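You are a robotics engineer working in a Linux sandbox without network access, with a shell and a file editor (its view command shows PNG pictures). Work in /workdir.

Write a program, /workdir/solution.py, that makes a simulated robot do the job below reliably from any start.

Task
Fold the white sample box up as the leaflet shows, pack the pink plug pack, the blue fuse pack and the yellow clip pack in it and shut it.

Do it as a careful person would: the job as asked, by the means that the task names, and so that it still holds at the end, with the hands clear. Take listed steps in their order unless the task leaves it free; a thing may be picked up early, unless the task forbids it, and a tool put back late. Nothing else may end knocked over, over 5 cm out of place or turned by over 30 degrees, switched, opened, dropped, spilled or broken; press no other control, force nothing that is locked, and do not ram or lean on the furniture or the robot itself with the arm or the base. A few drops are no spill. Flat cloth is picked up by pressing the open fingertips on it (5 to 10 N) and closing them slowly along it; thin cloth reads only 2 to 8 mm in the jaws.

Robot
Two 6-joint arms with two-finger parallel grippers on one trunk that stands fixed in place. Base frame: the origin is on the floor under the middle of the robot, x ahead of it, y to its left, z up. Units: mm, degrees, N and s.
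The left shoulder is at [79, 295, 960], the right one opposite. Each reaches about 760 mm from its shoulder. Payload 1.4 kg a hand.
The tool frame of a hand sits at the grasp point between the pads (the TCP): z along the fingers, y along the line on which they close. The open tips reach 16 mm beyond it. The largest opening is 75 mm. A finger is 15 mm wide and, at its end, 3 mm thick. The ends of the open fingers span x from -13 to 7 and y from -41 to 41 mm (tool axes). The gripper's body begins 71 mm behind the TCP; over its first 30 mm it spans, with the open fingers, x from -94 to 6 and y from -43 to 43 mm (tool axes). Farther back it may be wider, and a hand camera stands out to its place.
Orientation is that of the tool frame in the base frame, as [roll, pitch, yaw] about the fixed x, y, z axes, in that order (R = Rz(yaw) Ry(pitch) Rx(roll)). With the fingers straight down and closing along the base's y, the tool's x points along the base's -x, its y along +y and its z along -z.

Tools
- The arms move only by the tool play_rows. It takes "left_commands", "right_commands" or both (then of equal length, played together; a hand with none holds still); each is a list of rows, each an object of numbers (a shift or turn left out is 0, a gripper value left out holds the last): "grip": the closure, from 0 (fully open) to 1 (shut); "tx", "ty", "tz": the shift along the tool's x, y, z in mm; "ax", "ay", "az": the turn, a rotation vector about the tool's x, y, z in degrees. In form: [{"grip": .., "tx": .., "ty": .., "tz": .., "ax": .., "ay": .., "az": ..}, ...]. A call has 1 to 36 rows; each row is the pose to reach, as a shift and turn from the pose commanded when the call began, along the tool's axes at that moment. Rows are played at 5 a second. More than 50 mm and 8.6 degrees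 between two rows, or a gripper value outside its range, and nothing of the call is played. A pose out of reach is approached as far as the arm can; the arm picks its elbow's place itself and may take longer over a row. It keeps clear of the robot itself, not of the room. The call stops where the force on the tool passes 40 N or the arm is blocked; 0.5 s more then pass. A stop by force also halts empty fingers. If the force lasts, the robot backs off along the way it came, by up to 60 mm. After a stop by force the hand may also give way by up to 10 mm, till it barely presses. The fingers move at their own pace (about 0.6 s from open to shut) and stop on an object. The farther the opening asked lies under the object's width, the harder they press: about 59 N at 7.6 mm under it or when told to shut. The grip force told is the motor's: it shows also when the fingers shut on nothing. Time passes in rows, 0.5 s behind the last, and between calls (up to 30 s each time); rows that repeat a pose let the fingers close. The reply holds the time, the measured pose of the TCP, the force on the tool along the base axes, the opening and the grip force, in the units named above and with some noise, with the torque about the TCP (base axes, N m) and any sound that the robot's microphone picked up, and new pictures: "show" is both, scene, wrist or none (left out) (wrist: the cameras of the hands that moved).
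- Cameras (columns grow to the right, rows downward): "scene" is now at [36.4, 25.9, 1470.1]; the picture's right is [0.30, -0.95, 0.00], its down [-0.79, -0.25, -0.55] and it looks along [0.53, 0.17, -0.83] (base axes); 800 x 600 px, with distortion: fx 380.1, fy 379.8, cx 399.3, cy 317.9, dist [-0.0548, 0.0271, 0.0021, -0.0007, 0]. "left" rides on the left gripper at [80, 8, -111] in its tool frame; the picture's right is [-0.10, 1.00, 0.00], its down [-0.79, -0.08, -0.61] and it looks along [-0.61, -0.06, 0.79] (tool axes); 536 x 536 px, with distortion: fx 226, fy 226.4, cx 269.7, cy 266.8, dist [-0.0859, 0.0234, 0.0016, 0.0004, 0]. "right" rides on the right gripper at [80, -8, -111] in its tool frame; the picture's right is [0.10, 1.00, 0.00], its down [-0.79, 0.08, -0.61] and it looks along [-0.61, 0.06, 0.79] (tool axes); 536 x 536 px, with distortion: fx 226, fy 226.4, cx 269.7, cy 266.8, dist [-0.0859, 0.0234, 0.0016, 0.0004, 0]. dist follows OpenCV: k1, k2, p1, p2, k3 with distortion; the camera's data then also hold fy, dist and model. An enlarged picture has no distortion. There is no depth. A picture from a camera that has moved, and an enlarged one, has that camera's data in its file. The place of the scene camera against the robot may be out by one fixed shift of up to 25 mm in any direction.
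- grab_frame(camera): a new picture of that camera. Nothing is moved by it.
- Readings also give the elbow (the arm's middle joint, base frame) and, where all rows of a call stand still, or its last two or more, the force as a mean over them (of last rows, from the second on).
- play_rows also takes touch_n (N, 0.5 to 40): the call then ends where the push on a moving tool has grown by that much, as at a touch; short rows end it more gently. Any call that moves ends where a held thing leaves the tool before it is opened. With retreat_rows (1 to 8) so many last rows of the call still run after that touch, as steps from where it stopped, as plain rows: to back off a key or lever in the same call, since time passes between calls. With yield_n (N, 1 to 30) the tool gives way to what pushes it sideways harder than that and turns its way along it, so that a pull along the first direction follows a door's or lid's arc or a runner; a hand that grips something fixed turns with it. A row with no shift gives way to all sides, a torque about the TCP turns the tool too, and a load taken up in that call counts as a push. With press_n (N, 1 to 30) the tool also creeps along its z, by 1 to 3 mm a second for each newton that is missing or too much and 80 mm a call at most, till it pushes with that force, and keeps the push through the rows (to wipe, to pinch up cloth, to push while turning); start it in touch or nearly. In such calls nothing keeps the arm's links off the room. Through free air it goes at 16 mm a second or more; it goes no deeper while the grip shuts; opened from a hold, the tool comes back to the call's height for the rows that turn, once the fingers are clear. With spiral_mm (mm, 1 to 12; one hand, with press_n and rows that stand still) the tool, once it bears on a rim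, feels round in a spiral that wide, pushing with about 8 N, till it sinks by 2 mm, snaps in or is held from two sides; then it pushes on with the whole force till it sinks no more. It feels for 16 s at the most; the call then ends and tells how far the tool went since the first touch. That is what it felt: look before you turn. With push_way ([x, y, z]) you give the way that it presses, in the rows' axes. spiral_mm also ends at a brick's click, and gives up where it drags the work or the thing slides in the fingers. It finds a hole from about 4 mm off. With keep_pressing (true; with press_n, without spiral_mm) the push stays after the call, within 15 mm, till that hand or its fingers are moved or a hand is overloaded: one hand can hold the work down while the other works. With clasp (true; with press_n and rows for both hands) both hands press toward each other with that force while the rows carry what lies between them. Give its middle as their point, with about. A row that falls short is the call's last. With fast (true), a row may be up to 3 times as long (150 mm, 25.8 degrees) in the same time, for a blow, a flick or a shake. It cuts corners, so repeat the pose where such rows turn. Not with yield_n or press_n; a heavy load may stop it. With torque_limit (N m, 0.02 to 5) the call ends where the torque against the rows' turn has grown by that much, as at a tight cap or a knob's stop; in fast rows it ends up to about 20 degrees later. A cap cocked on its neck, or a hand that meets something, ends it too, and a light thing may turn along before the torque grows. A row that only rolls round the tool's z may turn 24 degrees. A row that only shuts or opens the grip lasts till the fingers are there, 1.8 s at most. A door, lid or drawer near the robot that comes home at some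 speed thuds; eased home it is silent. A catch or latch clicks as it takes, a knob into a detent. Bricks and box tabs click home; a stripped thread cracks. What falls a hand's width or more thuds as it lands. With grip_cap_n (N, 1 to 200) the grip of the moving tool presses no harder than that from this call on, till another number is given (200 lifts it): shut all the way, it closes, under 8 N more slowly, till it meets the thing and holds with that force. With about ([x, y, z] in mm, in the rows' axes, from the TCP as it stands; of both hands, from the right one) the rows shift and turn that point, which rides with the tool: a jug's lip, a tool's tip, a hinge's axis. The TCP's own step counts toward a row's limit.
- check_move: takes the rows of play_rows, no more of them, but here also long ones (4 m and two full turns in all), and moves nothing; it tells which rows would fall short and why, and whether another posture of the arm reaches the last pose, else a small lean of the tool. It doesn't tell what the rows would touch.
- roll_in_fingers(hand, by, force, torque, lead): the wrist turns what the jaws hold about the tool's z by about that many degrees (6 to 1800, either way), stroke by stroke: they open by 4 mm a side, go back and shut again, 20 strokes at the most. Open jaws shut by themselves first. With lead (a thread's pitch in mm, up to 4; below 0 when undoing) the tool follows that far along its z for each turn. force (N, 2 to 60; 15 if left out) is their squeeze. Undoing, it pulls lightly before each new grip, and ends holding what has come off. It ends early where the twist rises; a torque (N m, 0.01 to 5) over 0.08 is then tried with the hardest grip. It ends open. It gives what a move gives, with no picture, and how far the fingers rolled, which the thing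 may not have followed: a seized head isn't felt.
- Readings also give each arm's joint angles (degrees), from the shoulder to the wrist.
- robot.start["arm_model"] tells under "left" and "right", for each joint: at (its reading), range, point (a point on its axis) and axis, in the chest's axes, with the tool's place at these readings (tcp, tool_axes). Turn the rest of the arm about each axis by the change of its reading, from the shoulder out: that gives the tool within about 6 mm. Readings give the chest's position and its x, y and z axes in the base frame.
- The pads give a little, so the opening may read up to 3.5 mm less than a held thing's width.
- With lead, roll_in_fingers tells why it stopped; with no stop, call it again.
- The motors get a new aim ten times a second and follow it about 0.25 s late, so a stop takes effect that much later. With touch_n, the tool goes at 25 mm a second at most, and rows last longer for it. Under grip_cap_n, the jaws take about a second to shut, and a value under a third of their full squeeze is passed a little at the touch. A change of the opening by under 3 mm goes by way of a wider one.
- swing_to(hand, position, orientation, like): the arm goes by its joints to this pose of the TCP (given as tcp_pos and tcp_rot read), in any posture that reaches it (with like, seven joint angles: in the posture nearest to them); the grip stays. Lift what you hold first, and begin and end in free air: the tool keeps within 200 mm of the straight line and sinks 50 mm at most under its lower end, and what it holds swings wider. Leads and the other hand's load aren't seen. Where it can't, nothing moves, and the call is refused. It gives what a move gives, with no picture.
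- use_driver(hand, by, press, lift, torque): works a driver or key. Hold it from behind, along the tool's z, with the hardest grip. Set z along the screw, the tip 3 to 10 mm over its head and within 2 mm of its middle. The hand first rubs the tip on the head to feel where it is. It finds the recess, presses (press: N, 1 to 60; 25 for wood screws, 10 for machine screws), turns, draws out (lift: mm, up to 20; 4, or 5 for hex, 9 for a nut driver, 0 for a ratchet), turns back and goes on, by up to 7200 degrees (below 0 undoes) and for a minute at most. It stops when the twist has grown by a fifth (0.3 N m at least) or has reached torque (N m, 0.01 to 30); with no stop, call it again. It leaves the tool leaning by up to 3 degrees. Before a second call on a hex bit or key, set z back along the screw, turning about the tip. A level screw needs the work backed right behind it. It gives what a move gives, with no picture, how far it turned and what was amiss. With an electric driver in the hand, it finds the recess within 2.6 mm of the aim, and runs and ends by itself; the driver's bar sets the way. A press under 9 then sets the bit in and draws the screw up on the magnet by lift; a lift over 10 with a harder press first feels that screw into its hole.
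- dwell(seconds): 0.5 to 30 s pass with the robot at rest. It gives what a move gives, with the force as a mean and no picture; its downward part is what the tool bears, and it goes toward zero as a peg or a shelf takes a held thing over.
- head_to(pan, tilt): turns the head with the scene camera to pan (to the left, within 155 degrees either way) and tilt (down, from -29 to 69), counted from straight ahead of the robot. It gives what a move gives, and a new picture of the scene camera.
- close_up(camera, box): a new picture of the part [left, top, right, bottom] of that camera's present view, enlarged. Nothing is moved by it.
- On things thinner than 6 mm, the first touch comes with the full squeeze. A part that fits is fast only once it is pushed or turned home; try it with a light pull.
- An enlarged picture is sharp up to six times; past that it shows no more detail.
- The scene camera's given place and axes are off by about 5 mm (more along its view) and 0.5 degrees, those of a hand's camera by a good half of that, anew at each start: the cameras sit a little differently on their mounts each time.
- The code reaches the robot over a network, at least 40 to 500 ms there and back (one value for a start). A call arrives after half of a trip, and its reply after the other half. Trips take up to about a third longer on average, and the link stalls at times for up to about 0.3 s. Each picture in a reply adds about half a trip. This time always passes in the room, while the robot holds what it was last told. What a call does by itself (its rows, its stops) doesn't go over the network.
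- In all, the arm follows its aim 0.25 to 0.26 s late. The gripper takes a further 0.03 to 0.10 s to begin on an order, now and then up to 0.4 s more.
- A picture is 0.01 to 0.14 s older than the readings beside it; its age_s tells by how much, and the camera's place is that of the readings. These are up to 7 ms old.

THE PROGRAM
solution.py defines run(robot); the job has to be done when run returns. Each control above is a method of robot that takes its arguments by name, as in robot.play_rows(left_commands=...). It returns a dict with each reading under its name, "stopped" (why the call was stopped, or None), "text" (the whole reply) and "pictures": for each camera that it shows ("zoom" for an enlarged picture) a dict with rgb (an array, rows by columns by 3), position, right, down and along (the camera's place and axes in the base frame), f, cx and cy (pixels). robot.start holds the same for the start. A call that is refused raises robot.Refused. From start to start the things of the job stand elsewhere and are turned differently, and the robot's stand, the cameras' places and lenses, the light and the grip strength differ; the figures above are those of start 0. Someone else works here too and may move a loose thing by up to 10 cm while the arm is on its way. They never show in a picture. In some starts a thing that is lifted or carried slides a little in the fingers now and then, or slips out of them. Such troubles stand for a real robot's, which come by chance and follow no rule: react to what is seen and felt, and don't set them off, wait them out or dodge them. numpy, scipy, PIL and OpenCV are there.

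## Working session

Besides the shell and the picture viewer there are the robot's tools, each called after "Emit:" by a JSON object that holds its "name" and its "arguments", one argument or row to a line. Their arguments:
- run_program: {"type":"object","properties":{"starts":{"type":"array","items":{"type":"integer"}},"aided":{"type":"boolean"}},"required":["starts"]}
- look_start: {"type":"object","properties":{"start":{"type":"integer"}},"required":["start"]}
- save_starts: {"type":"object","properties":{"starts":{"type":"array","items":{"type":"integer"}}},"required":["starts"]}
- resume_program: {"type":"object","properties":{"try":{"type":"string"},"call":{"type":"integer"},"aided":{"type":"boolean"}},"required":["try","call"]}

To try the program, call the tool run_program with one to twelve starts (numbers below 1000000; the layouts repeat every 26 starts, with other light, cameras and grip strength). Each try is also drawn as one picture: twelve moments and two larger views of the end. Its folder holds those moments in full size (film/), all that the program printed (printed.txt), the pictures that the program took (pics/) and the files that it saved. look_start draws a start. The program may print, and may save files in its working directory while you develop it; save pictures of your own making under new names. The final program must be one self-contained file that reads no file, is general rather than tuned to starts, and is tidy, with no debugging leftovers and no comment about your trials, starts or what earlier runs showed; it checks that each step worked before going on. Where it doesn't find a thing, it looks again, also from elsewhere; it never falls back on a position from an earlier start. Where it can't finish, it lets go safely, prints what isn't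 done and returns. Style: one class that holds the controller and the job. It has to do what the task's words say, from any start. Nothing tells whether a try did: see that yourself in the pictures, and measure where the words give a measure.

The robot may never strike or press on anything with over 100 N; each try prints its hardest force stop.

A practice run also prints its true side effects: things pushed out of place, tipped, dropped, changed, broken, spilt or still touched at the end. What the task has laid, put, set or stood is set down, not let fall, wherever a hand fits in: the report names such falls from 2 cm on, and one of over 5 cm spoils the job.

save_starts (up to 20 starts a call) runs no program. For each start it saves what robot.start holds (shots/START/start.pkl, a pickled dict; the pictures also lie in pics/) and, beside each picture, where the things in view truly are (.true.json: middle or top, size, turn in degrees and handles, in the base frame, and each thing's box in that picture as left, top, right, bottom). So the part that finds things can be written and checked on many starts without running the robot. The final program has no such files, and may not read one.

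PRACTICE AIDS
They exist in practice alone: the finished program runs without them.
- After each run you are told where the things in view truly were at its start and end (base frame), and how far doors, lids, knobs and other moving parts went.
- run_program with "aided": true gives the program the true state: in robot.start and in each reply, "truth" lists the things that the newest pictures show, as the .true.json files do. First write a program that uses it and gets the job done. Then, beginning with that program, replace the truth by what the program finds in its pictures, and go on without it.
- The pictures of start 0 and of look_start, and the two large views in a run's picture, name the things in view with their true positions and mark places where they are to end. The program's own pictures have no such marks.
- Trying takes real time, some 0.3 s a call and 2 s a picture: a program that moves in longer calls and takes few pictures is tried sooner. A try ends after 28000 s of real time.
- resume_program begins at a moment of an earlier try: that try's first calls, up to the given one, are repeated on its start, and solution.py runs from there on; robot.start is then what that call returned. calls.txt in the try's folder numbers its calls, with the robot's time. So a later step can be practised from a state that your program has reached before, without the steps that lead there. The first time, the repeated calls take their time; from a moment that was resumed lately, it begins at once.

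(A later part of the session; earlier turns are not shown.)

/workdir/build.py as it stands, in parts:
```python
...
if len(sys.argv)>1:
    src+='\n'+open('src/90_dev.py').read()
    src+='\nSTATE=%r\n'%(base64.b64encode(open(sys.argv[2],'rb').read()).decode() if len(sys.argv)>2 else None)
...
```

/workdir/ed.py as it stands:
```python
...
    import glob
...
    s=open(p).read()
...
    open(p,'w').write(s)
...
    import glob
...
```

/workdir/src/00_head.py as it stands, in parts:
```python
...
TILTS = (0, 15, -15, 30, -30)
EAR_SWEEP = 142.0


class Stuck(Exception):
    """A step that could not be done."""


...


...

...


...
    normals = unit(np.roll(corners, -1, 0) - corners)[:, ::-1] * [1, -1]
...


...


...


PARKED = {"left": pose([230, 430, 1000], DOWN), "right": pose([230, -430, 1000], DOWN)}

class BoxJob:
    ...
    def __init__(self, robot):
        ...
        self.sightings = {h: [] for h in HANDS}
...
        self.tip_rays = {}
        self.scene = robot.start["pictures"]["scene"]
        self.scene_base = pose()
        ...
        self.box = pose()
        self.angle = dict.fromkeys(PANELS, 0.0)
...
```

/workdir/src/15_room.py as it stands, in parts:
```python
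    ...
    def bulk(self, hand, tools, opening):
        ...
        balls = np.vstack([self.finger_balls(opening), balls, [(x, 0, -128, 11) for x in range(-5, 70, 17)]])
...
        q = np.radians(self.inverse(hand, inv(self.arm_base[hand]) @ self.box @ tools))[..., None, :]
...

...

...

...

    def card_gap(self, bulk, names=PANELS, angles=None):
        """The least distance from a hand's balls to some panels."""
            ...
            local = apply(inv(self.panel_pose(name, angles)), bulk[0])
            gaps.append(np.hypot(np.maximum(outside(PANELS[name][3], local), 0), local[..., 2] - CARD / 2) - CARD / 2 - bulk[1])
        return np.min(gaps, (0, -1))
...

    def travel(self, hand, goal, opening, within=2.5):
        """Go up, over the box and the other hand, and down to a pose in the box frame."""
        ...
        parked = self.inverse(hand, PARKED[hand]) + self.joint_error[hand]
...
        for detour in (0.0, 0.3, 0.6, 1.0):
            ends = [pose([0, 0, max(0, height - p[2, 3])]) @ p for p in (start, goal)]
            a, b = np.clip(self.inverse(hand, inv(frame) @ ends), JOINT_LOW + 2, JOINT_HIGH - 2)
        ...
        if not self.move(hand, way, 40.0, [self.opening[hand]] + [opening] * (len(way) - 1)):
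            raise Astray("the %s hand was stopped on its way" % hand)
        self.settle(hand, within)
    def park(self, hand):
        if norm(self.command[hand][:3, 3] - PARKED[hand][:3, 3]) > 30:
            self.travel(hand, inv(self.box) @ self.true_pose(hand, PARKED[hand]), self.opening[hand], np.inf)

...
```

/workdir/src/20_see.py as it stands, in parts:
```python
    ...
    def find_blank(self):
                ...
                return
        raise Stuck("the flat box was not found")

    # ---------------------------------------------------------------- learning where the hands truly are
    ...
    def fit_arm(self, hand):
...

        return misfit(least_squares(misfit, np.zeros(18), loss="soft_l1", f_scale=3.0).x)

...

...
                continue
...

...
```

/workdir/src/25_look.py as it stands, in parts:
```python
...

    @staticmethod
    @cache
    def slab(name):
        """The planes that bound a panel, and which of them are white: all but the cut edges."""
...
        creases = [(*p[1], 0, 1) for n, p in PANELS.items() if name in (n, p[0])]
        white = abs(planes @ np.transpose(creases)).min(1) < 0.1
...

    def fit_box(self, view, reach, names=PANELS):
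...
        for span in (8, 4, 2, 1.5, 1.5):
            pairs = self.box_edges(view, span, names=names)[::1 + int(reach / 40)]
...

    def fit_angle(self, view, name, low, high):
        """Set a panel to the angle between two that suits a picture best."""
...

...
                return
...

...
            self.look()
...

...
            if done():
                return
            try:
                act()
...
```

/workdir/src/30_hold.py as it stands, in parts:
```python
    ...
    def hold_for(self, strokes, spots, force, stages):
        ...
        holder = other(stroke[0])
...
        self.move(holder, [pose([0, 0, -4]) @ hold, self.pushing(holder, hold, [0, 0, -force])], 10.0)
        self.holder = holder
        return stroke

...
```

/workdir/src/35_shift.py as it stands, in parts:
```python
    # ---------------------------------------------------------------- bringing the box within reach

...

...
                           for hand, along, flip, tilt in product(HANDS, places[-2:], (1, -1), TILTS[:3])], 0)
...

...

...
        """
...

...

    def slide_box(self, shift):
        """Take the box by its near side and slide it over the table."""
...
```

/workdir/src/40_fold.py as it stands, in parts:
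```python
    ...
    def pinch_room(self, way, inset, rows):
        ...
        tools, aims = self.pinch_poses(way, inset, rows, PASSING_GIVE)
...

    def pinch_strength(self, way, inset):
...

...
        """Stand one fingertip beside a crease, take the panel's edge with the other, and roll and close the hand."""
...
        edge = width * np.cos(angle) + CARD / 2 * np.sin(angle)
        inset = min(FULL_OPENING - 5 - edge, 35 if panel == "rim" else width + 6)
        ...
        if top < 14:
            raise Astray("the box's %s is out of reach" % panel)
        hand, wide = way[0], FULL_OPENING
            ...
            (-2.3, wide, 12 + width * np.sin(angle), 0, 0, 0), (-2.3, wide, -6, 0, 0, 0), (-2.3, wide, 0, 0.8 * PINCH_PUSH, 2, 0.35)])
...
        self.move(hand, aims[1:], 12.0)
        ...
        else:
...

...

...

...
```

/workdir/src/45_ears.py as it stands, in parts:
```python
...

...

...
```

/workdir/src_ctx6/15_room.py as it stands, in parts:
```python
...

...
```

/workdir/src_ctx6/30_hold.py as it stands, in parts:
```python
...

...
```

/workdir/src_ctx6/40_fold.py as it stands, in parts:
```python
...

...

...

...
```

View /workdir/pics/m.jpg

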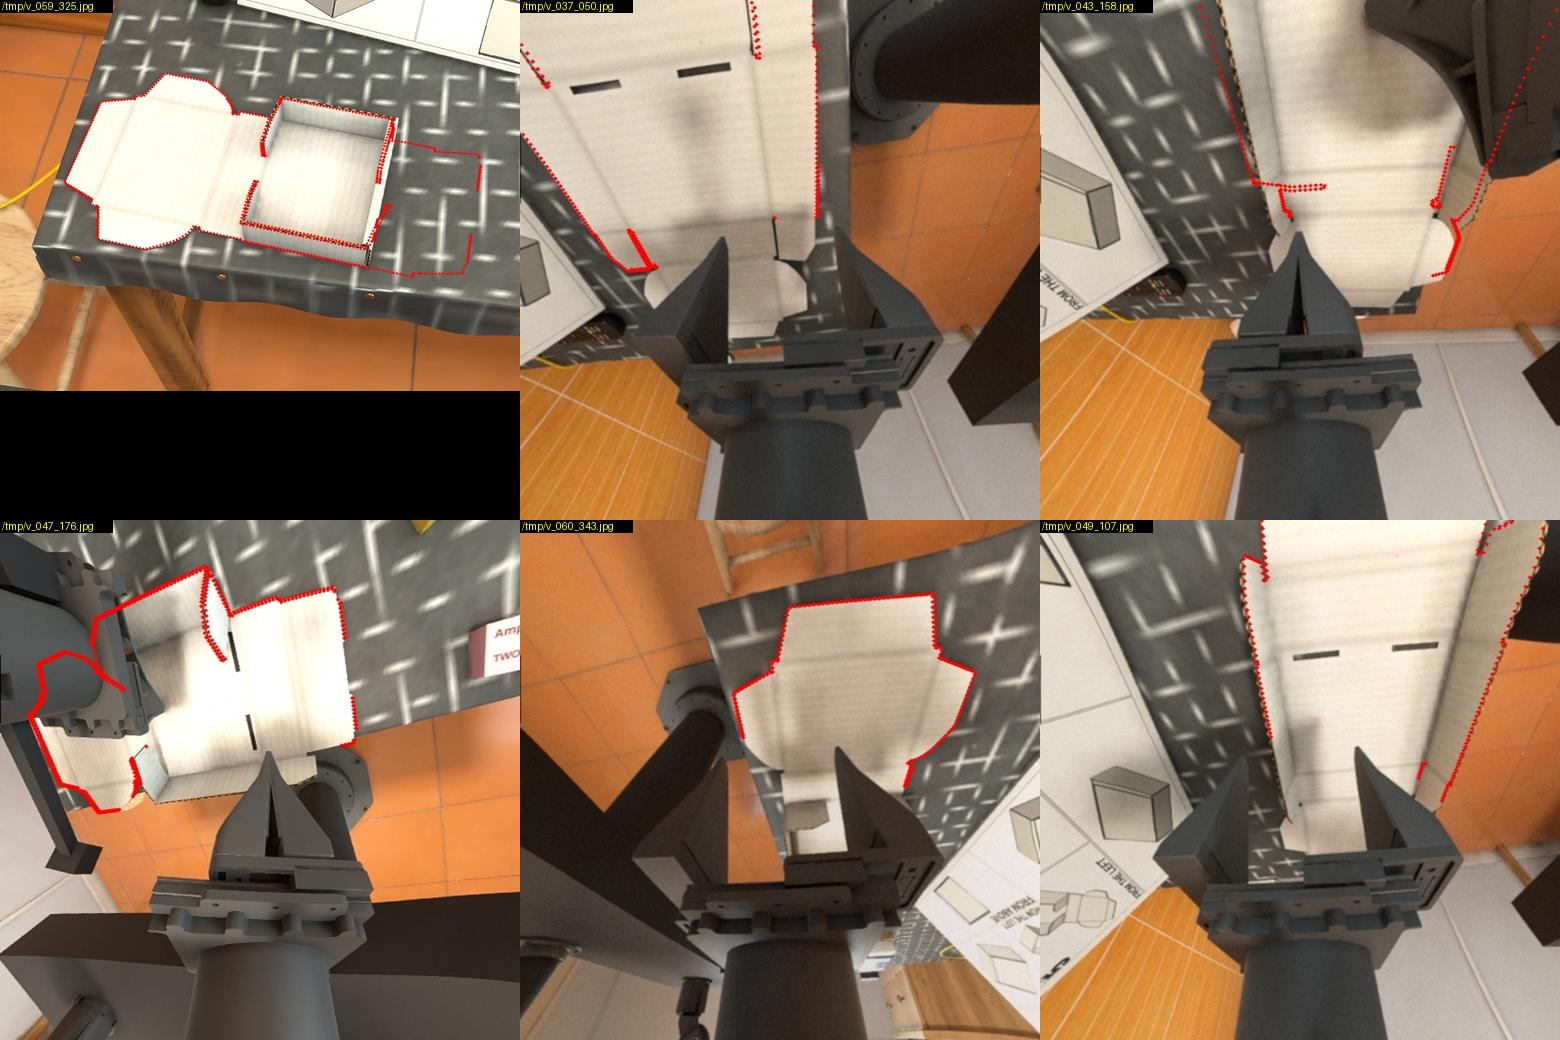

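```bash
cd /workdir && cp -r src src_ctx6 && python3 - <<'E'
def sub(p,*pairs):
    s=open(p).read()
    for a,b in pairs:
        assert s.count(a)==1,(p,a,s.count(a)); s=s.replace(a,b)
    open(p,'w').write(s)
open('ed.py','w').write('''def sub(p,*pairs):
    import glob
    p=glob.glob('/workdir/src/%s*.py'%p)[0] if len(p)==2 else p
    s=open(p).read()
    for a,b in pairs:
        assert s.count(a)==1,(p,a,s.count(a)); s=s.replace(a,b)
    open(p,'w').write(s)
def cut(p,a,b,new):
    import glob
    p=glob.glob('/workdir/src/%s*.py'%p)[0] if len(p)==2 else p
    s=open(p).read(); assert s.count(a)==1,(a,s.count(a)); i=s.index(a); k=s.index(b,i+1) if b else len(s)
    open(p,'w').write(s[:i]+new+s[k:])
''')
from ed import *
sub('00',('''class Stuck(Exception):
    """A step that could not be done."""
''','''class Stuck(Exception):
    """A step that could not be done."""


class Astray(Stuck):
    """An attempt that was broken off; it may be made again after a new look."""
'''),
('''PARKED = {''','''def moved_by(matrices, points):
    """Some points, as each of many poses moves them."""
    return np.asarray(points, float) @ np.swapaxes(matrices[..., :3, :3], -1, -2) + matrices[..., None, :3, 3]


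def borders(outline):
    """The lines (a, b, c) around an outline's convex hull, with ax + by + c below zero inside."""
    corners = cv2.convexHull(np.float32(outline)[:, :2].copy())[:, 0].astype(float)
    normals = unit(np.roll(corners, -1, 0) - corners)[:, ::-1] * [1, -1]
    return np.c_[normals, -(corners * normals).sum(1)]


def outside(outline, points):
    """How far points lie outside an outline's convex hull, seen from above."""
    lines = borders(outline)
    return (points[..., :2] @ lines[:, :2].T + lines[:, 2]).max(-1)


def apart(one, other):
    """How unlike two poses are, with a degree weighed like a millimetre."""
    return norm(to_step(inv(one) @ other))


PARKED = {'''),
('''        self.angle = dict.fromkeys(PANELS, 0.0)
''','''        self.angle = dict.fromkeys(PANELS, 0.0)
        self.ground = self.box_points()
        self.packs = {}
'''))
cut('15','''    @staticmethod
    def beside''','    def card_gap','''    def box_points(self):
        """Points along the edges of all panels, in the box frame."""
        return np.vstack([apply(self.panel_pose(n), self.rim_points(tuple(p[3]), 8.0)[0]) for n, p in PANELS.items()])

    def pack_gap(self, points, but=None):
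        """How far points of the box frame are from the nearest pack."""
        gaps = [norm(np.maximum(abs(apply(inv(place) @ self.box, points)) - size / 2, 0), axis=-1)
                for name, (place, size) in self.packs.items() if name != but]
        return np.min(gaps + [np.full(points.shape[:-1], np.inf)], 0)

''')
cut('15','    def box_top','    def travel','')
sub('15',('self.beside(name, local)','outside(PANELS[name][3], local)'),
('centres = balls[:, :3] @ np.swapaxes(tools[..., :3, :3], -1, -2) + tools[..., None, :3, 3]','centres = moved_by(tools, balls[:, :3])'),
('''        ways = []
''','''        ways, height = [], max(self.box_points()[:, 2].max(), 20) + 55
'''),
('max(0, max(self.box_top(), 20) + 55 - p[2, 3])','max(0, height - p[2, 3])'),
('raise Stuck("the %s hand was stopped','raise Astray("the %s hand was stopped'),
('''PARKED[hand]), self.opening[hand], np.inf)
''','''PARKED[hand]), self.opening[hand], np.inf)

    def clear_hands(self):
        """Let go of whatever is gripped and park both hands, the holding one last."""
        for hand in sorted(HANDS, key=lambda h: h == self.holder):
            width = self.reading[hand + "_gripper_width"]
            if width > self.opening[hand] + 2:
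                self.move(hand, [], opening=min(width + 16, FULL_OPENING), rest=3)
            self.park(hand)
'''))
sub('20',('''        raise Stuck("the flat box was not found")
''','''        raise Stuck("the flat box was not found")
'''),
('''        return misfit(least_squares(misfit, np.zeros(18), loss="soft_l1", f_scale=3.0).x)
''','''        return misfit(least_squares(misfit, np.zeros(18), loss="soft_l1", f_scale=3.0).x)

    def sighting_poses(self, hand):
        """Poses over the flat blank, the first one high and all unlike each other, from which much of it is seen."""
        out = -apply(inv(self.table @ self.box), self.shoulder[hand])
        *place, spin, lean, side = np.random.default_rng(0).uniform(
            (-90, -120, 40, -100, 0, -25), (70, 150, 65, 100, 42, 25), (700, 6)).T
        rotations = turn("z", np.degrees(np.arctan2(out[1], out[0]))) @ turn("y", -lean) @ turn("x", side) @ turn("z", spin)
        tools = placed(np.transpose(place), rotations @ DOWN, (0, 0, TIP))
        raised = pose([0, 0, 60]) @ tools
        room = np.min([self.reach_room(hand, tools), self.reach_room(hand, raised),
                       self.world_gap(self.bulk(hand, tools, FULL_OPENING)) - 15], 0)
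        lens, (points, _) = {**self.robot.start["pictures"][hand], "on hand": True}, self.blank_edges()
        pixels = np.array([self.project(lens, tool @ self.mount[hand], points) for tool in tools])
        seen = (((pixels > 20) & (pixels < len(lens["rgb"]) - 20)).all(-1) & ~self.behind_own_hand(lens, pixels)).mean(1)
        good = np.flatnonzero(room > 12)
        good = good[np.argsort(-seen[good])][:max(8, (seen[good] > 0.45).sum())]
        joints, chosen = self.joints_for(hand, self.box @ tools[good]), [0]
        for _ in range(6):
            chosen.append(norm(joints[:, None] - joints[chosen], axis=-1).min(1).argmax())
        return [raised[good[0]], *tools[good[chosen[1:]]]]

    def calibrate(self, hand):
        """Sight the flat blank from several poses of a hand, to learn how far its readings are off."""
        self.sightings[hand], self.sighted_at[hand] = [], self.box
        for tool in self.sighting_poses(hand):
            self.travel(hand, pose([0, 0, 40 * (not self.sightings[hand] and tool[2, 3] < 100)]) @ tool, FULL_OPENING, np.inf)
            picture, camera = self.hand_view(hand)
            camera, share = self.fit_blank(picture, inv(self.box) @ camera, 8 / (1 + len(self.sightings[hand])))
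            if share < 0.6:
                continue
            self.sightings[hand].append((self.camera_pose(picture) @ inv(self.mount[hand]), self.box @ camera))
            rays = apply(camera @ inv(self.mount[hand]), [(12, y, TIP) for y in (-46, 46)]) - camera[:3, 3]
            behind = camera[:3, 3] - rays * camera[2, 3] / rays[:, 2:]
            if hand not in self.tip_rays and np.min([outside(p[3], behind) for p in PANELS.values()], 0).max() < 1:
                self.sight_fingertips(hand)
            self.fit_arm(hand)

    def calibrated(self, hand):
        return len(self.sightings[hand]) >= 5 and apart(self.sighted_at[hand], self.box) < 2.5

'''))
sub('00',('''        self.tip_rays = {}
''','''        self.sighted_at = {}
        self.tip_rays = {}
'''))
cut('25','        corners = cv2.convexHull','        creases =','''        planes = np.insert(borders(PANELS[name][3]), 2, 0, 1)
''')
cut('25','    def fit_box','    def fit_angle','''    def fit_box(self, view, reach, names=PANELS):
        """The shift of the box on the table, within some reach, that suits a picture best, and how well it suits."""
        best, step = np.zeros(3), 6.0
        for span in (8, 4, 2, 1.5, 1.5):
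            pairs = self.box_edges(view, span, names=names)[::1 + int(reach / 40)]
            if len(pairs) < 10:
                return pose(), 0.0
            places = step * np.arange(-int(reach / step), int(reach / step) + 1)
            tries = best + [[(x, y, a) for x, y in product(places, places)] for a in places[abs(places) < 100]]
            shifts = pose(tries * [1, 1, 0], turn("z", 0.4 * tries[..., 2]))
            scores = np.array([self.agreement(view, span, moved_by(s[:, None], pairs)).mean(1) for s in shifts])
            k = np.unravel_index((scores - 0.015 * np.log1p(norm(tries, axis=-1))).argmax(), scores.shape)
            best, reach, step = tries[k], step, step / 2.2
        return shifts[k], scores[k]

''')
s=open('src/25_look.py').read()+'''    def look(self, *panels):
        """Park the hands, and see where the box is and how far some of its panels are folded."""
        self.clear_hands()
        for margin in (15, 130):
            around = [apply(self.box, self.box_points()) + (x, y, 0) for x in (-margin, margin) for y in (-margin, margin)]
            if self.read_box(self.enlarge(np.vstack(around)), panels):
                return
        raise Stuck("the box was lost from sight")

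    def approach(self, hand, goal, opening):
        """Travel to a pose at the box, and make sure that nobody has moved the box meanwhile."""
        self.travel(hand, goal, opening)
        shift, score = self.fit_box(self.hand_view(hand), 6)
        if score < 0.55 or apart(goal, shift @ goal) > 7:
            before = self.box
            self.look()
            if apart(before, self.box) > 3:
                raise Astray("the box has moved")
            self.travel(hand, goal, opening)

    def repeat(self, act, panels, done, tries, failure):
        """Act and look at some panels till a step is done."""
        for _ in range(tries):
            if done():
                return
            try:
                act()
            except (Astray, self.robot.Refused) as why:
                print("Trying again:", why)
            self.look(*panels)
        if failure and not done():
            raise Stuck(failure)

'''
open('src/25_look.py','w').write(s)
sub('30',('''        if self.holder != holder or norm(to_step(inv(self.box @ hold) @ self.where(holder))) > 14:
            self.park(stroke[0])
            self.travel(holder, pose([0, 0, 14]) @ hold, 0)
            self.move(holder, [pose([0, 0, -4]) @ hold, self.pushing(holder, hold, [0, 0, -force])], 10.0)
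            self.holder = holder
''','''        self.approach(holder, pose([0, 0, 14]) @ hold, 0)
        self.move(holder, [pose([0, 0, -4]) @ hold, self.pushing(holder, hold, [0, 0, -force])], 10.0)
        self.holder = holder
'''))
open('src/35_shift.py','w').write('''    # ---------------------------------------------------------------- bringing the box within reach

    def ground_room(self, points):
        """How much room a fingertip has at points of the box frame, on table known to be there and beside the packs."""
        return np.minimum(2 * (12 - outside(self.ground, apply(self.box, points))), self.pack_gap(points) - 9)

    def step_room(self, step, shifts):
        """How much room the hands would have for a step after each of some shifts of the box."""
        if step in PINCHES:
            width, places = PINCHES[step]
            rows = [(-2, FULL_OPENING, 0, PINCH_PUSH, PINCH_PULL, 0), (26, 30, 0, PINCH_PUSH, PINCH_PULL, 0)]
            return np.max([self.pinch_room((hand, shifts @ self.crease_frame(step, along), flip, tilt), 70 - width, rows)[1].min(-1)
                           for hand, along, flip, tilt in product(HANDS, places[-2:], (1, -1), TILTS[:3])], 0)
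        strokes, spots = STRADDLES[step]
        rooms = [np.max([self.straddle_room((hand, shifts @ self.crease_frame(panel), flip, tilt), rows) - 0.2 * abs(tilt)
                         for tilt in range(-32, 33, 8)], 0) for (hand, panel, flip), rows in strokes]
        return np.min(rooms + [self.ground_room(moved_by(shifts, spots)).min(-1)], 0)

    def free_room(self, shifts):
        """How much room the box itself would have, after each of some shifts and halfway there.

        It may hang over the table's edge toward the robot, but go no farther away than things were seen to lie.
        """
        shifts = np.stack([shifts, from_step(to_step(shifts) / 2)])
        edges = moved_by(shifts, self.box_points()[::2])
        within = 6 - outside(np.vstack([self.ground, self.ground - (300, 0, 0)]), apply(self.box, edges))
        before_trunk = apply(self.table @ self.box, edges)[..., 0] - TRUNK_FRONT
        borne = -25 - outside(self.ground, apply(self.box, moved_by(shifts, [(0, -30, 0), (0, 75, 0)])))
        return np.minimum(np.min([within, before_trunk, self.pack_gap(edges) - 4], (0, 1, 3)), borne.min((0, 2)))

    def best_shift(self, steps):
        """The least shift of the box that makes room for a step and, if it can, for those that follow."""
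        x, y, yaw = (a.ravel() for a in np.meshgrid(np.arange(-90, 91, 10), np.arange(-120, 76, 15), np.arange(-48, 49, 6)))
        shifts, cost = pose(np.c_[x, y, 0 * x], turn("z", yaw)), 0.04 * np.hypot(x, y) + 0.1 * abs(yaw)
        free = self.free_room(shifts) >= min(0, self.free_room(pose()[None])[0])
        first, *later = (self.step_room(step, shifts[free]) for step in steps)
        merit = np.minimum(first, 10) + 3 * np.minimum(first, 5) + 0.4 * sum(np.clip(room, -10, 8) for room in later)
        return shifts[free][(merit - cost[free]).argmax()]

    def slide_box(self, shift):
        """Take the box by its near side and slide it over the table."""
        if apart(shift, pose()) < 1:
            return
        wall, plans = self.panel_pose("near side"), []
        for hand, y, flip, tilt in product(HANDS, (0, 20, -20), (1, -1), TILTS):
            grasp = placed(apply(wall, (-101, y, CARD / 2)), turn("y", self.angle["near side"] - 90) @ turn("x", tilt)
                           @ turn("z", 90 * flip) @ DOWN, (0, 0, 8))
            ends = np.array([grasp, shift @ grasp])
            room = min(self.reach_room(hand, ends).min(), self.world_gap(self.bulk(hand, ends, 30)).min(), 25)
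            plans.append((room - 0.3 * abs(tilt) - 0.1 * abs(y) + 3 * (hand == "left"), hand, grasp))
        _, hand, grasp = max(plans, key=lambda p: p[0])
        self.approach(hand, grasp @ pose([0, 0, -35]), 34)
        self.move(hand, [grasp], 10.0)
        self.move(hand, [], opening=0, rest=4, grip_cap_n=30)
        self.move(hand, [pose([0, 0, 2]) @ shift @ grasp], 6.0, rest=1)
        self.settle(hand, 4)
        self.move(hand, [shift @ grasp] * 4 + [shift @ grasp @ pose([0, 0, -50])], 15.0, 34)
        self.box = self.box @ shift

    def make_room(self, *steps):
        """Slide the box, if need be, to where the hands have room for the first of some steps."""
        self.repeat(lambda: self.slide_box(self.best_shift(steps)), ["near side"],
                    lambda: self.step_room(steps[0], pose()[None])[0] > 0, 3, None)

''')
sub('40',('''        return tools, np.minimum(self.reach_room(way[0], tools) - 3, self.reach_room(way[0], aims))
''','''        outer_tip = self.ground_room(moved_by(way[1], [(FULL_OPENING - inset + 2, 0, 0)]))
        return tools, np.minimum(np.minimum(self.reach_room(way[0], tools) - 3, self.reach_room(way[0], aims)), outer_tip)
'''),
('def pinch(self, panel, goal):','def pinch(self, panel, goal, dwells):'),
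('''        creases = ["rim", "inner"] if panel == "rim" else [panel]
        width, angle = PINCHES[panel][0], np.radians(sum(self.angle[n] for n in creases))
''','''        width, angle = PINCHES[panel][0], np.radians(max(self.bent(panel), 0))
'''),
('raise Stuck("the box\'s %s is out','raise Astray("the box\'s %s is out'),
('''        self.park(other(hand))
        self.travel(hand, tools[0], wide)
''','''        self.approach(hand, tools[0], wide)
'''),
('if np.degrees(angle) > 50:','if dwells and np.degrees(angle) > 35:'),
('''            self.note(hand, way[1], way[2], width)
            self.reading = self.robot.dwell(seconds=30)
            self.note(hand, way[1], way[2], width)
''','''            for _ in range(dwells):
                self.reading = self.robot.dwell(seconds=30)
'''))
cut('40','        self.look(hand, creases)',None,'''
    def bent(self, panel):
        return self.angle[panel] + (panel == "rim") * self.angle["inner"]

    def bend(self, panel, goal, dwells, enough, *later):
        """Bend a panel toward one angle, for some half minutes, till it springs back no farther than to another."""
        def act():
            if panel != "near side":
                self.make_room(panel, *later)
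            self.pinch(panel, goal, dwells)

        self.repeat(act, [panel], lambda: self.bent(panel) >= enough, 9, "the box's %s would not fold up" % panel)

''')
sub('45',('self.beside(panel, centres)','outside(PANELS[panel][3], centres)'),
('centres = balls[:, :3] @ np.swapaxes(local[..., :3, :3], -1, -2) + local[..., None, :3, 3]','centres = moved_by(local, balls[:, :3])'))
cut('45','    def fold_ear',None,'''    def sweep_ear(self, ear):
        """Sweep an ear far into the box, so that it stays across the box's end."""
        end, (strokes, stages) = np.sign(PANELS[ear][1][1]), self.ear_strokes(ear)
        hand, tools, aims, _ = self.hold_for(strokes, [(0, -end * y) for y in (40, 85, 130)], 12, stages)
        self.travel(hand, pose([0, 0, 45]) @ tools[0], 0)
        self.move(hand, aims, 12.0)
        self.reading = self.robot.dwell(seconds=8)
        self.move(hand, [*tools[:-7:-1], pose([0, 0, 60]) @ tools[-6]], 15.0)

    def fold_ear(self, ear):
        self.repeat(lambda: self.sweep_ear(ear), [PANELS[ear][0], ear], lambda: self.angle[ear] >= 76, 4,
                    "the box's %s would not fold in" % ear)

''')
E
grep -h "LOOK" runs/049*/log.txt runs/050*/log.txt | cut -c1-150; cat exp/e29.py exp/e30.py 2>/dev/null | head -40; cat shots/0/pics/000_scene.true.json | python3 -c "
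import json,sys
d=json.load(sys.stdin); d=d if isinstance(d,list) else d.get('things',d)
for t in d:
    if 'pack' in t['name']: print(t)"
```

```text
# 87 LOOK [-25.6   3.4  -1.2] FS=15 NS=81
# 93 LOOK [-45.2   4.2  -0.7] FS=29 NS=81
# 98 LOOK [-44.5   4.1  -0.7] FS=65 NS=81
# 107 LOOK [-43.8   3.7  -0.7] FS=78 NS=81
# 117 LOOK [-43.8   4.   -0.6] FS=69 FBE=84 NS=81
# 127 LOOK [-43.9   3.9  -0.6] FS=69 FBE=84 NS=75 NBE=90
# 137 LOOK [-44.    3.7  -0.7] FS=67 FFE=94 FBE=84 NS=75 NBE=90
# 140 LOOK [-48.8   4.3  -3.1] FS=26 FFE=94 FBE=84 NS=75 NBE=90
# 147 LOOK [-44.2   3.9  -0.8] FS=67 FFE=94 FBE=84 NS=82 NFE=78 NBE=90
# 155 LOOK [-43.8   3.9  -0.6] rim=8 inner=2 FS=77 FFE=94 FBE=84 NS=82 NFE=78 NBE=90
# 161 LOOK [-44.2  21.2  -0.3] rim=13 inner=7 FS=78 FFE=94 FBE=83 NS=82 NFE=78 NBE=89
# 166 LOOK [-44.2  22.1  -0.5] rim=20 inner=60 FS=78 FFE=94 FBE=83 NS=82 NFE=78 NBE=89
def run(robot):
    j=Dev(robot,STATE)
    j.fold_ear('near front ear')
    j.save()
    j.bend('rim',150,66); j.save(); j.snap('a',(0,-50,0),120)
def run(robot):
    j=Dev(robot,STATE); hook=j.angle['rim']+j.angle['inner']
    rows=[]
    for a in (0,15,30,45,60,72):
        roll=min(a+hook-90,25); ang={'front':a,'inner':roll+90-a-j.angle['rim']}
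        p=apply(inv(j.crease_frame('front'))@j.panel_pose('inner',ang),(0,-130,0))
        rows.append((p[0],p[2],roll,3,5*np.sin(np.radians(a)),-5*np.cos(np.radians(a))))
    n=len(rows)
    rows+=[(50,8,-45,75,0,0),(38,8,-45,75,1,0),(24,20,-45,75,4,-3),(1.5,31,-45,75,10,0),(1.5,31,-40,38,10,0),(1.5,31,-20,36,10,4),(1.5,29,0,34,10,8),(1.5,24,0,30,9,10)]
    st=j.straddle_strokes('front',rows); j.say([(round(s[0]),s[1],s[5][2:]) for s in st[:5]])
    h,tools,aims,ws,way=j.hold_for(st,[(0,0),(0,10),(0,20)],18,[{}])
    j.say(h,way[2:])
    j.travel(h,tools[0]@pose([0,0,-35]),34); j.move(h,[tools[0]],10); j.save()
    j.move(h,[],opening=0,rest=4,grip_cap_n=30)
    j.move(h,aims[1:3],10); j.st('lift',h,cam=h)
    j.move(h,aims[3:n],10); j.st('lift',h,cam=h); j.snap('a',(0,-50,20),100)
    j.move(h,[tools[3]]*4,10,60); j.st('let',h,cam=h); j.save()
    for t,a,w in zip(tools[n:],aims[n:],ws[n:]):
        j.move(h,[a],12,w,grip_cap_n=40); j.st('w%d'%j.reading[h+'_gripper_width'],h,(0,-way[2]*w/2,16),h)
    j.save(); j.snap('b',(0,-50,20),100)
    j.move(h,[],opening=0,rest=6); j.st('w%d'%j.reading[h+'_gripper_width'],h,cam=h); j.save(); j.snap('c',(0,-50,20),100)
{'name': 'pink plug pack', 'centre': [416.0, -76.0, 759.0], 'size': [62.0, 36.0, 19.0], 'yaw': 49.0, 'tilt': 0, 'foot_top_z': [750.0, 769.0], 'box': [483, 362, 518, 396]}
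{'name': 'blue fuse pack', 'centre': [567.0, -78.0, 759.0], 'size': [50.0, 30.0, 18.0], 'yaw': 167.0, 'tilt': 0, 'foot_top_z': [750.0, 768.0], 'box': [500, 308, 522, 334]}
{'name': 'yellow clip pack', 'centre': [564.0, -9.0, 759.0], 'size': [55.0, 40.0, 19.0], 'yaw': -68.0, 'tilt': 0, 'foot_top_z': [750.0, 769.0], 'box': [467, 304, 495, 324]}
```

```bash
cd /workdir && python3 - <<'E'
from ed import *
open('src/50_front.py','w').write('''    # ---------------------------------------------------------------- working across a crease

    def straddling(self, way, rows):
        """Poses and aims of a hand that closes across a crease.

        A row holds the place of the inner fingertip (outward, up), the inward roll, the opening, and the push
        (inward, down).
        """
        hand, crease, flip, tilt = way
        out, up, roll, opening, inward, down = np.array([row[:6] for row in rows], float).T
        upright, zero = turn("x", tilt) @ turn("z", 90 * flip) @ DOWN, 0 * roll
        inner = np.c_[zero + np.clip(-40 * upright[2, 0], -6, 7), flip * opening / 2, zero + TIP]
        tools = crease[..., None, :, :] @ placed(np.c_[out, zero, up], turn("y", -roll) @ upright, inner)
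        return tools, self.pushing(hand, tools, np.c_[-inward, zero, -down] @ inv(crease[..., :3, :3]), inner)

    def straddle_room(self, way, rows):
        tools, aims = self.straddling(way, rows)
        return np.minimum(self.reach_room(way[0], tools) - 3, self.reach_room(way[0], aims)).min(-1)

    def straddle_way(self, stroke):
        """The hand, crease and way round of a stroke, with the tilt that suits it best."""
        (hand, panel, flip), rows = stroke

        def merit(way):
            bulk = self.bulk(hand, self.straddling(way, rows)[0], 30)
            return min(self.straddle_room(way, rows), self.world_gap(bulk).min() + 10, 15) - 0.25 * abs(way[3] - 8 * flip)

        return max(((hand, self.crease_frame(panel), flip, tilt) for tilt in range(-32, 33, 4)), key=merit)

    def follow(self, way, rows, **options):
        """Go through rows under light loads, and make up for what the soft arm falls short by.

        Each row also tells how near the hand has to come, and how many seconds it stays.
        """
        hand, extra = way[0], np.zeros(3)
        for tool, aim, (_, _, _, opening, _, _, near, stay) in zip(*self.straddling(way, rows), rows):
            for _ in range(4):
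                if not self.move(hand, [pose(extra) @ aim], 12.0, opening, int(5 * stay), **options):
                    if "left the tool" in self.reading["stopped"]:
                        continue
                    raise Astray("the %s hand was stopped" % hand)
                miss = apply(tool, (0, 0, TIP)) - self.tip(hand)
                extra = np.clip(extra + np.clip(0.6 * miss, -5, 5) * (near < LOOSELY), -16, 16)
                if norm(miss) < near:
                    break

    # ---------------------------------------------------------------- the front wall

    def roll_front(self):
        """Lift the front wall by its bent end, and roll that over the ears and down into the box."""
        way = self.straddle_way(STRADDLES["front"][0][0])
        tools, aims = self.straddling(way, ROLL_OVER)
        self.hold_for([(0, way[0], tools, aims, [row[3] for row in ROLL_OVER])], [(0, 15), (0, 25), (0, 35)], 16, [{}])
        self.travel(way[0], pose([0, 0, 25]) @ tools[0], 0)
        self.follow(way, ROLL_OVER, grip_cap_n=25)

''')
sub('00',('''EAR_SWEEP = 142.0
''','''EAR_SWEEP = 150.0

# Strokes across a crease: the inner fingertip's place (outward, up), the inward roll, the opening, the push (inward,
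# down), how near the hand has to come, and how many seconds it stays.
LOOSELY = 99.0
ROLL_OVER = [(101, 3, -45, 0, 0, 0, 3, 0), (80, 2, -45, 0, 1, 0, 4, 0), (69, 14, -45, 0, 4, -1.5, 6, 0),
             (58, 35, -42, 0, 3, -1.5, 8, 0), (46, 50, -38, 0, 2, -1.5, 8, 0), (31, 61, -34, 10, 2, -1, 8, 0),
             (14, 68, -29, 20, 2, 0, 8, 0), (-2, 69, -24, 28, 2, 1, 6, 0), (-16, 66, -22, 32, 2, 2.5, 4, 0),
             (-20, 59, -20, 32, 2, 5, 4, 0), (-23, 52, -16, 32, 1, 8, 4, 1), (-24, 45, -10, 32, 1, 9, 4, 1),
             (-22, 38, -4, 28, 0, 8, 4, 3), (-19, 31, 0, 22, 0, 7, 4, 1), (-15, 24, 0, 17, 0, 6, 4, 1),
             (-11, 18, 0, 12, 0, 5, 4, 1), (-3.3, 13, 0, 0, 0, 4, LOOSELY, 3)]
STRADDLES = {"front": ([(("right", "front", 1), ROLL_OVER[::4])], [(0, -162, 3), (-15, -178, 15), (15, -178, 15), (0, 25, 0)])}
'''))
s=open('src/90_dev.py').read()
i=s.index('    def note(s'); k=s.index('    def trace(')
s=s[:i]+s[k:]
i=s.index('    def trace('); k=s.index('    def snap(')
s=s[:i]+'''    def trace(s,h):
        if DRY: return
        s.robot.grab_frame(camera=h); f=s.robot.fresh
        s.say(s.robot.n,h[0],'tip',s.tip(h),'F',s.force(h).round(),'w%.0f'%s.reading[h+'_gripper_width'],' '.join(f"{short(n)}={f[n]['now']:.0f}" for n in s.shown if n in f))
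    shown=['front','rim','inner','near front ear','far front ear','near side','far side']
    def true_box(s):
        f=s.robot.fresh; ang={**s.angle,**{n:t['now'] for n,t in f.items() if n and 'now' in t}}
        names=[n for n in f if n and 'centre' in f[n] and 'wing' not in n and n!='inner']
        if len(names)<3: return None
        mid=lambda n:(np.min(PANELS[n][3],0)+np.max(PANELS[n][3],0))/2
        a=np.array([apply(s.panel_pose(n,ang),[*mid(n),1.5]) for n in names])[:,:2]; b=np.array([f[n]['centre'] for n in names])[:,:2]
        za=(a-a.mean(0))@[1,1j]; zb=(b-b.mean(0))@[1,1j]; yaw=np.degrees(np.angle((zb*za.conj()).sum())); R=turn('z',yaw)
        return pose([*(b.mean(0)-R[:2,:2]@a.mean(0)),750],R)
    check=True; t0=time.time(); c0=time.process_time()
    def keep(s):
        with open('states.pkl','ab') as f: pickle.dump((s.robot.n,pickle.dumps(s.state())),f)
    def read_box(s,view,panels):
        if DRY:
            for n in panels: s.angle[n]=min(90,s.angle[n]+(45 if 'ear' not in n else 90))
            return True
        pickle.dump(dict(pic=view[0],cam=view[1],panels=panels,state=s.state(),truth=s.seen_truth),open(f'look_{s.robot.n:03d}.pkl','wb'))
        ok=super().read_box(view,panels); s.score=s.agreement(view,1.5,s.box_edges(view,1.5)).mean(); return ok
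    seen_truth={}; score=0
    def look(s,*panels):
        s.seen_truth={}
        if s.check and not DRY and panels and s.robot.start.get('truth') is not None or s.check==2:
            for h in HANDS:
                if norm(s.command[h][:3,3]-PARKED[h][:3,3])>30 and h!=s.holder: s.robot.grab_frame(camera=h); s.seen_truth={n:t['now'] for n,t in s.robot.fresh.items() if n and 'now' in t}
        super().look(*panels); T=s.seen_truth
        s.say(s.robot.n,'LOOK t%.0f/%.0f/%.0f'%(s.reading['clock'],time.time()-s.t0,time.process_time()-s.c0),'%.2f'%s.score,to_step(s.box)[[0,1,5]],' '.join(f'{short(n)}={a:.0f}'+(f'/{T[n]:.0f}' if n in T else '') for n,a in s.angle.items() if n in panels or abs(a-T.get(n,a))>4)); s.keep()
    def fit_box(s,view,reach,names=PANELS):
        if DRY: return pose(),1
        r=super().fit_box(view,reach,names)
        if view[0].get('on hand'): s.say(s.robot.n,'  glance %.2f'%r[1],to_step(r[0])[[0,1,5]])
        return r
    def fit_arm(s,h):
        r=super().fit_arm(h); n=len(s.sightings[h])
        if n>4: s.say(s.robot.n,'  cal',h,n,h in s.tip_rays,s.joint_error[h],'res',r[:6*n].reshape(-1,6).std(0),'sag',s.sag[h])
        return r
    def slide_box(s,shift): s.say('  slide',to_step(shift)[[0,1,5]]); super().slide_box(shift)
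    def plan_pinch(s,*a):
        top,way=super().plan_pinch(*a); s.say('  pinch',a[0],top,way[0],way[1][:2,3],way[2:]); return top,way
'''+s[k:]
s=s.replace('''    def move(s,*a,**k):
        r=super().move(*a,**k)
        with open('states.pkl','ab') as f: pickle.dump((s.robot.n,pickle.dumps(s.state())),f)
''','''    def move(s,*a,**k):
        r=super().move(*a,**k); s.keep()
        if s.verbose: s.trace(a[0])
''').replace('verbose=True;','verbose=False;')
s=s.replace("d={k:v for k,v in s.__dict__.items() if k not in('robot','reading')","d={k:v for k,v in s.__dict__.items() if k not in('robot','reading','verbose','check','shown')")
open('src/90_dev.py','w').write(s)
open('b','w').write('''#!/bin/sh
# ./b eN [run call] [grep]
cd /workdir; rm -f /tmp/dry/*
if [ -n "$2" ] && [ "$2" != - ]; then
 d=$(ls -d runs/$2_*); f=/tmp/state.pkl; python3 -c "
import pickle
g=open('$d/states.pkl','rb'); r=None
try:
    while True:
        k,s=pickle.load(g)
        if k==$3: r=s
except EOFError: open('$f','wb').write(r)
" || exit 1
 python3 build.py exp/$1.py $f
else python3 build.py exp/$1.py; fi && python3 dry.py $4
''')
sub('src/90_dev.py',('''        pickle.dump(s.state(),open(f'state_{s.robot.n}.pkl','wb')); s.say('saved',s.robot.n,tag)''','''        s.keep(); s.say('saved',s.robot.n,tag)'''))
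E
cat > exp/f1.py <<'E'
def run(robot):
    j=Dev(robot)
    for h in HANDS: j.swing(h,PARKED[h])
    if DRY:
        j.table=pose([458.36,42.52,750],turn('z',-4.73)); j.arm_base={h:inv(j.table) for h in HANDS}; j.scene_base=inv(j.table)
    else: j.find_blank()
    pic,cam=j.enlarge([(x,y,0) for x in (-170,200) for y in (-130,-360)]); pickle.dump((pic,cam,j.state()),open('packs.pkl','wb'))
    if not DRY:
        T={t['name']:t for t in robot.start['truth']}; T.update(j.robot.truth); f=T.get('floor') or T['white sample box']; B=pose([*f['centre'][:2],750],turn('z',f['yaw']))
        j.packs={n:(inv(B)@pose(t['centre'],turn('z',t['yaw'])),np.array(t['size'])) for n,t in T.items() if n.endswith(' pack')}
        j.say(to_step(j.table)[[0,1,2,5]],[(n[:4],to_step(p[0])[[0,1,5]].round().tolist()) for n,p in j.packs.items()])
    for h in HANDS:
        if DRY: j.calibrate(h); j.look()
        else: j.repeat(lambda:j.calibrate(h),[],lambda:j.calibrated(h),3,'cal')
    j.bend('near side',146,2,84)
    j.bend('far side',146,2,84,'front','rim')
    j.make_room('front','rim')
    for e in ('far back ear','near back ear','far front ear','near front ear'): j.fold_ear(e)
E
./b f1 - - '.'
```

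```text
# 13   cal left 5 False [-0.  -0.1 -0.1 -2.5  0.2 -0.9] res [0.1 0.  0.1 0.  0.1 0. ] sag [ 0.   0.2 -0.   0.  -0.  -0. ]
# 15   cal left 6 False [-0.  -0.1 -0.1 -2.6  0.2 -0.9] res [0.1 0.1 0.1 0.1 0.1 0. ] sag [-0.   0.2  0.1 -0.1 -0.1 -0.1]
# 17   cal left 7 False [-0.  -0.1 -0.1 -2.6  0.2 -0.9] res [0.2 0.1 0.1 0.1 0.1 0. ] sag [ 0.   0.2  0.1 -0.1  0.  -0. ]
# 19 LOOK t38/3/3 0.00 [0. 0. 0.] 
# 29   cal right 5 False [ 0.   0.1  0.2  2.8  4.  -1.1] res [0.  0.  0.1 0.  0.  0. ] sag [-0.1  0.2  0.1 -0.   0.   0.1]
# 31   cal right 6 False [ 0.   0.1  0.2  2.8  4.  -1.1] res [0.  0.  0.1 0.  0.  0. ] sag [-0.   0.2  0.1 -0.1  0.1  0. ]
# 33   cal right 7 False [ 0.   0.1  0.2  2.8  4.  -1.1] res [0.  0.  0.1 0.  0.  0. ] sag [-0.   0.2  0.2 -0.1 -0.   0.1]
# 35 LOOK t78/6/6 0.00 [0. 0. 0.] 
#   pinch near side 30 left [-71.5   0. ] (-1, 15)
# 43 LOOK t102/7/6 0.00 [0. 0. 0.] NS=90
#   pinch far side 30 left [71.5 22. ] (1, -15)
# 51 LOOK t127/7/7 0.00 [0. 0. 0.] FS=45
#   pinch far side 30 left [71.5 45. ] (1, 0)
# 62 LOOK t211/7/7 0.00 [0. 0. 0.] FS=90
#   slide [0. 0. 0.]
# 63 LOOK t211/10/9 0.00 [0. 0. 0.] NS=90
#   slide [0. 0. 0.]
# 64 LOOK t211/11/11 0.00 [0. 0. 0.] NS=90
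#   slide [0. 0. 0.]
# 65 LOOK t211/12/11 0.00 [0. 0. 0.] NS=90
# 78 LOOK t251/13/13 0.00 [0. 0. 0.] FS=90 FBE=90
# 91 LOOK t290/15/15 0.00 [0. 0. 0.] NS=90 NBE=90
# 104 LOOK t330/17/17 0.00 [0. 0. 0.] FS=90 FFE=90
# 117 LOOK t368/20/19 0.00 [0. 0. 0.] NS=90 NFE=90
dry ok 20s
```

```bash
cd /workdir && python3 - <<'E'
from ed import *
sub('35',('''        """How much room a fingertip has at points of the box frame, on table known to be there and beside the packs."""
        return np.minimum(2 * (12 - outside(self.ground, apply(self.box, points))), self.pack_gap(points) - 9)
''','''        """How much room a fingertip has at points of the box frame: beside the packs, and where the table surely is."""
        on_table = 2 * (12 - outside(self.ground, apply(self.box, points)))
        return np.minimum(np.where(points[..., 2] > 0, np.inf, on_table), self.pack_gap(points) - 9)
'''))
sub('exp/f1.py',("        j.say(to_step(j.table)","        j.ground=np.vstack([j.ground]+[p[0][:3,3] for p in j.packs.values()])\n        j.say(to_step(j.table)"))
E
cat > pl.py <<'E'
import glob
open('/workdir/core.py','w').write(''.join(open(p).read() for p in sorted(glob.glob('/workdir/src/[0-8]*.py'))))
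from rect import *
import json,time,sys
np.set_printoptions(precision=0,suppress=True,linewidth=200)
def full(s,cls=BoxJob):
    j=job(s,cls); T={}
    for f in glob.glob(f'shots/{s}/pics/*.true.json'):
        d=json.load(open(f)); d=d if isinstance(d,list) else d.get('things',d); T.update({t['name']:t for t in d})
    j.packs={n:(inv(j.table)@pose(t['centre'],turn('z',t['yaw'])),np.array(t['size'])) for n,t in T.items() if n.endswith(' pack')}
    j.ground=np.vstack([j.ground]+[p[0][:3,3] for p in j.packs.values()]); return j
if __name__=='__main__':
  for s in range(13):
    j=full(s); o=[]; j.angle['near side']=88; t=time.time()
    def need(*st):
        r=j.step_room(st[0],pose()[None])[0]
        if r<=0:
            S=j.best_shift(st); j.box=j.box@S; o.append('%s %.0f>%s %.0f'%(st[0],r,to_step(j.box)[[0,1,5]],j.step_room(st[0],pose()[None])[0]))
    need('far side','front','rim'); j.angle['far side']=88; need('front','rim')
    for n in PANELS:
        if 'ear' in n: j.angle[n]=90
    need('rim','front'); j.angle.update(front=90,rim=90,inner=90)
    need('near wing','flap','far wing'); j.angle['near wing']=90; need('far wing','flap'); j.angle['far wing']=90; need('flap')
    print(s,' | '.join(o),'%.0fs'%(time.time()-t)); print('     ',[(n[0],*map(int,to_step(p[0])[[0,1,5]]),*[int(norm((apply(j.table,p[0][:3,3])-j.shoulder[h])[:2])) for h in HANDS]) for n,p in j.packs.items()])
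E
python3 pl.py
```

```text
0 far side -13>[-30. -75.   6.] 16 | near wing -59>[-10. -73.   0.] 11 5s
      [('p', 30, -296, 73, 517, 420), ('b', 168, -237, -168, 632, 553), ('y', 137, -175, -43, 591, 581)]
1 far side -13>[-50.   0.  -6.] 18 | near wing -50>[-22. -18.  -6.] 9 3s
      [('p', -134, -186, -144, 536, 398), ('b', -50, -221, -75, 615, 467), ('y', 33, -243, -80, 687, 543)]
2  0s
      [('p', -123, -174, 60, 537, 319), ('b', -45, -210, 176, 604, 387), ('y', 24, -239, -121, 664, 454)]
3 rim -13>[-40.   0.   6.] 12 | near wing -79>[ -9. -12.   0.] 13 5s
      [('p', -117, -236, -133, 607, 431), ('b', -175, -152, 178, 508, 382), ('y', -12, -231, -101, 648, 536)]
4  0s
      [('p', -110, -295, -105, 553, 404), ('b', 8, -216, -86, 550, 539), ('y', -89, -193, -99, 474, 455)]
5  0s
      [('p', -90, -224, -121, 474, 406), ('b', -28, -319, 166, 587, 434), ('y', 18, -257, -120, 563, 495)]
6 far side -13>[-10.   0.  18.] 16 | near wing -82>[-20.  -3.  -6.] 11 6s
      [('p', 83, -282, -75, 615, 420), ('b', 164, -195, -97, 653, 537), ('y', -9, -210, 111, 498, 410)]
7  0s
      [('p', -78, -274, -90, 603, 306), ('b', 20, -330, 12, 707, 392), ('y', 44, -226, -63, 645, 438)]
8  0s
      [('p', 48, -306, -47, 646, 305), ('b', -55, -209, 106, 503, 280), ('y', 115, -253, -86, 661, 388)]
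9 far side -3>[-20.   0.  -6.] 12 | front -13>[-32. -14.   0.] -9 | rim -13>[-32.   1.   0.] -12 | near wing -46>[-32.   1. -12.] 20 8s
      [('p', -130, -159, -108, 563, 507), ('b', -126, -253, -108, 651, 514), ('y', -40, -221, -111, 661, 597)]
10  0s
      [('p', 0, -238, 30, 494, 344), ('b', 70, -225, -80, 536, 406), ('y', 131, -189, -85, 562, 476)]
11  0s
      [('p', -130, -199, -52, 438, 352), ('b', -110, -298, 164, 537, 329), ('y', -52, -240, -88, 511, 403)]
12  0s
      [('p', -86, -158, -77, 480, 451), ('b', -14, -225, 91, 578, 478), ('y', -83, -271, 90, 564, 396)]
```

```bash
cd /workdir && ./b f1 - - 'slide'
```

```text
dry ok 14s
```

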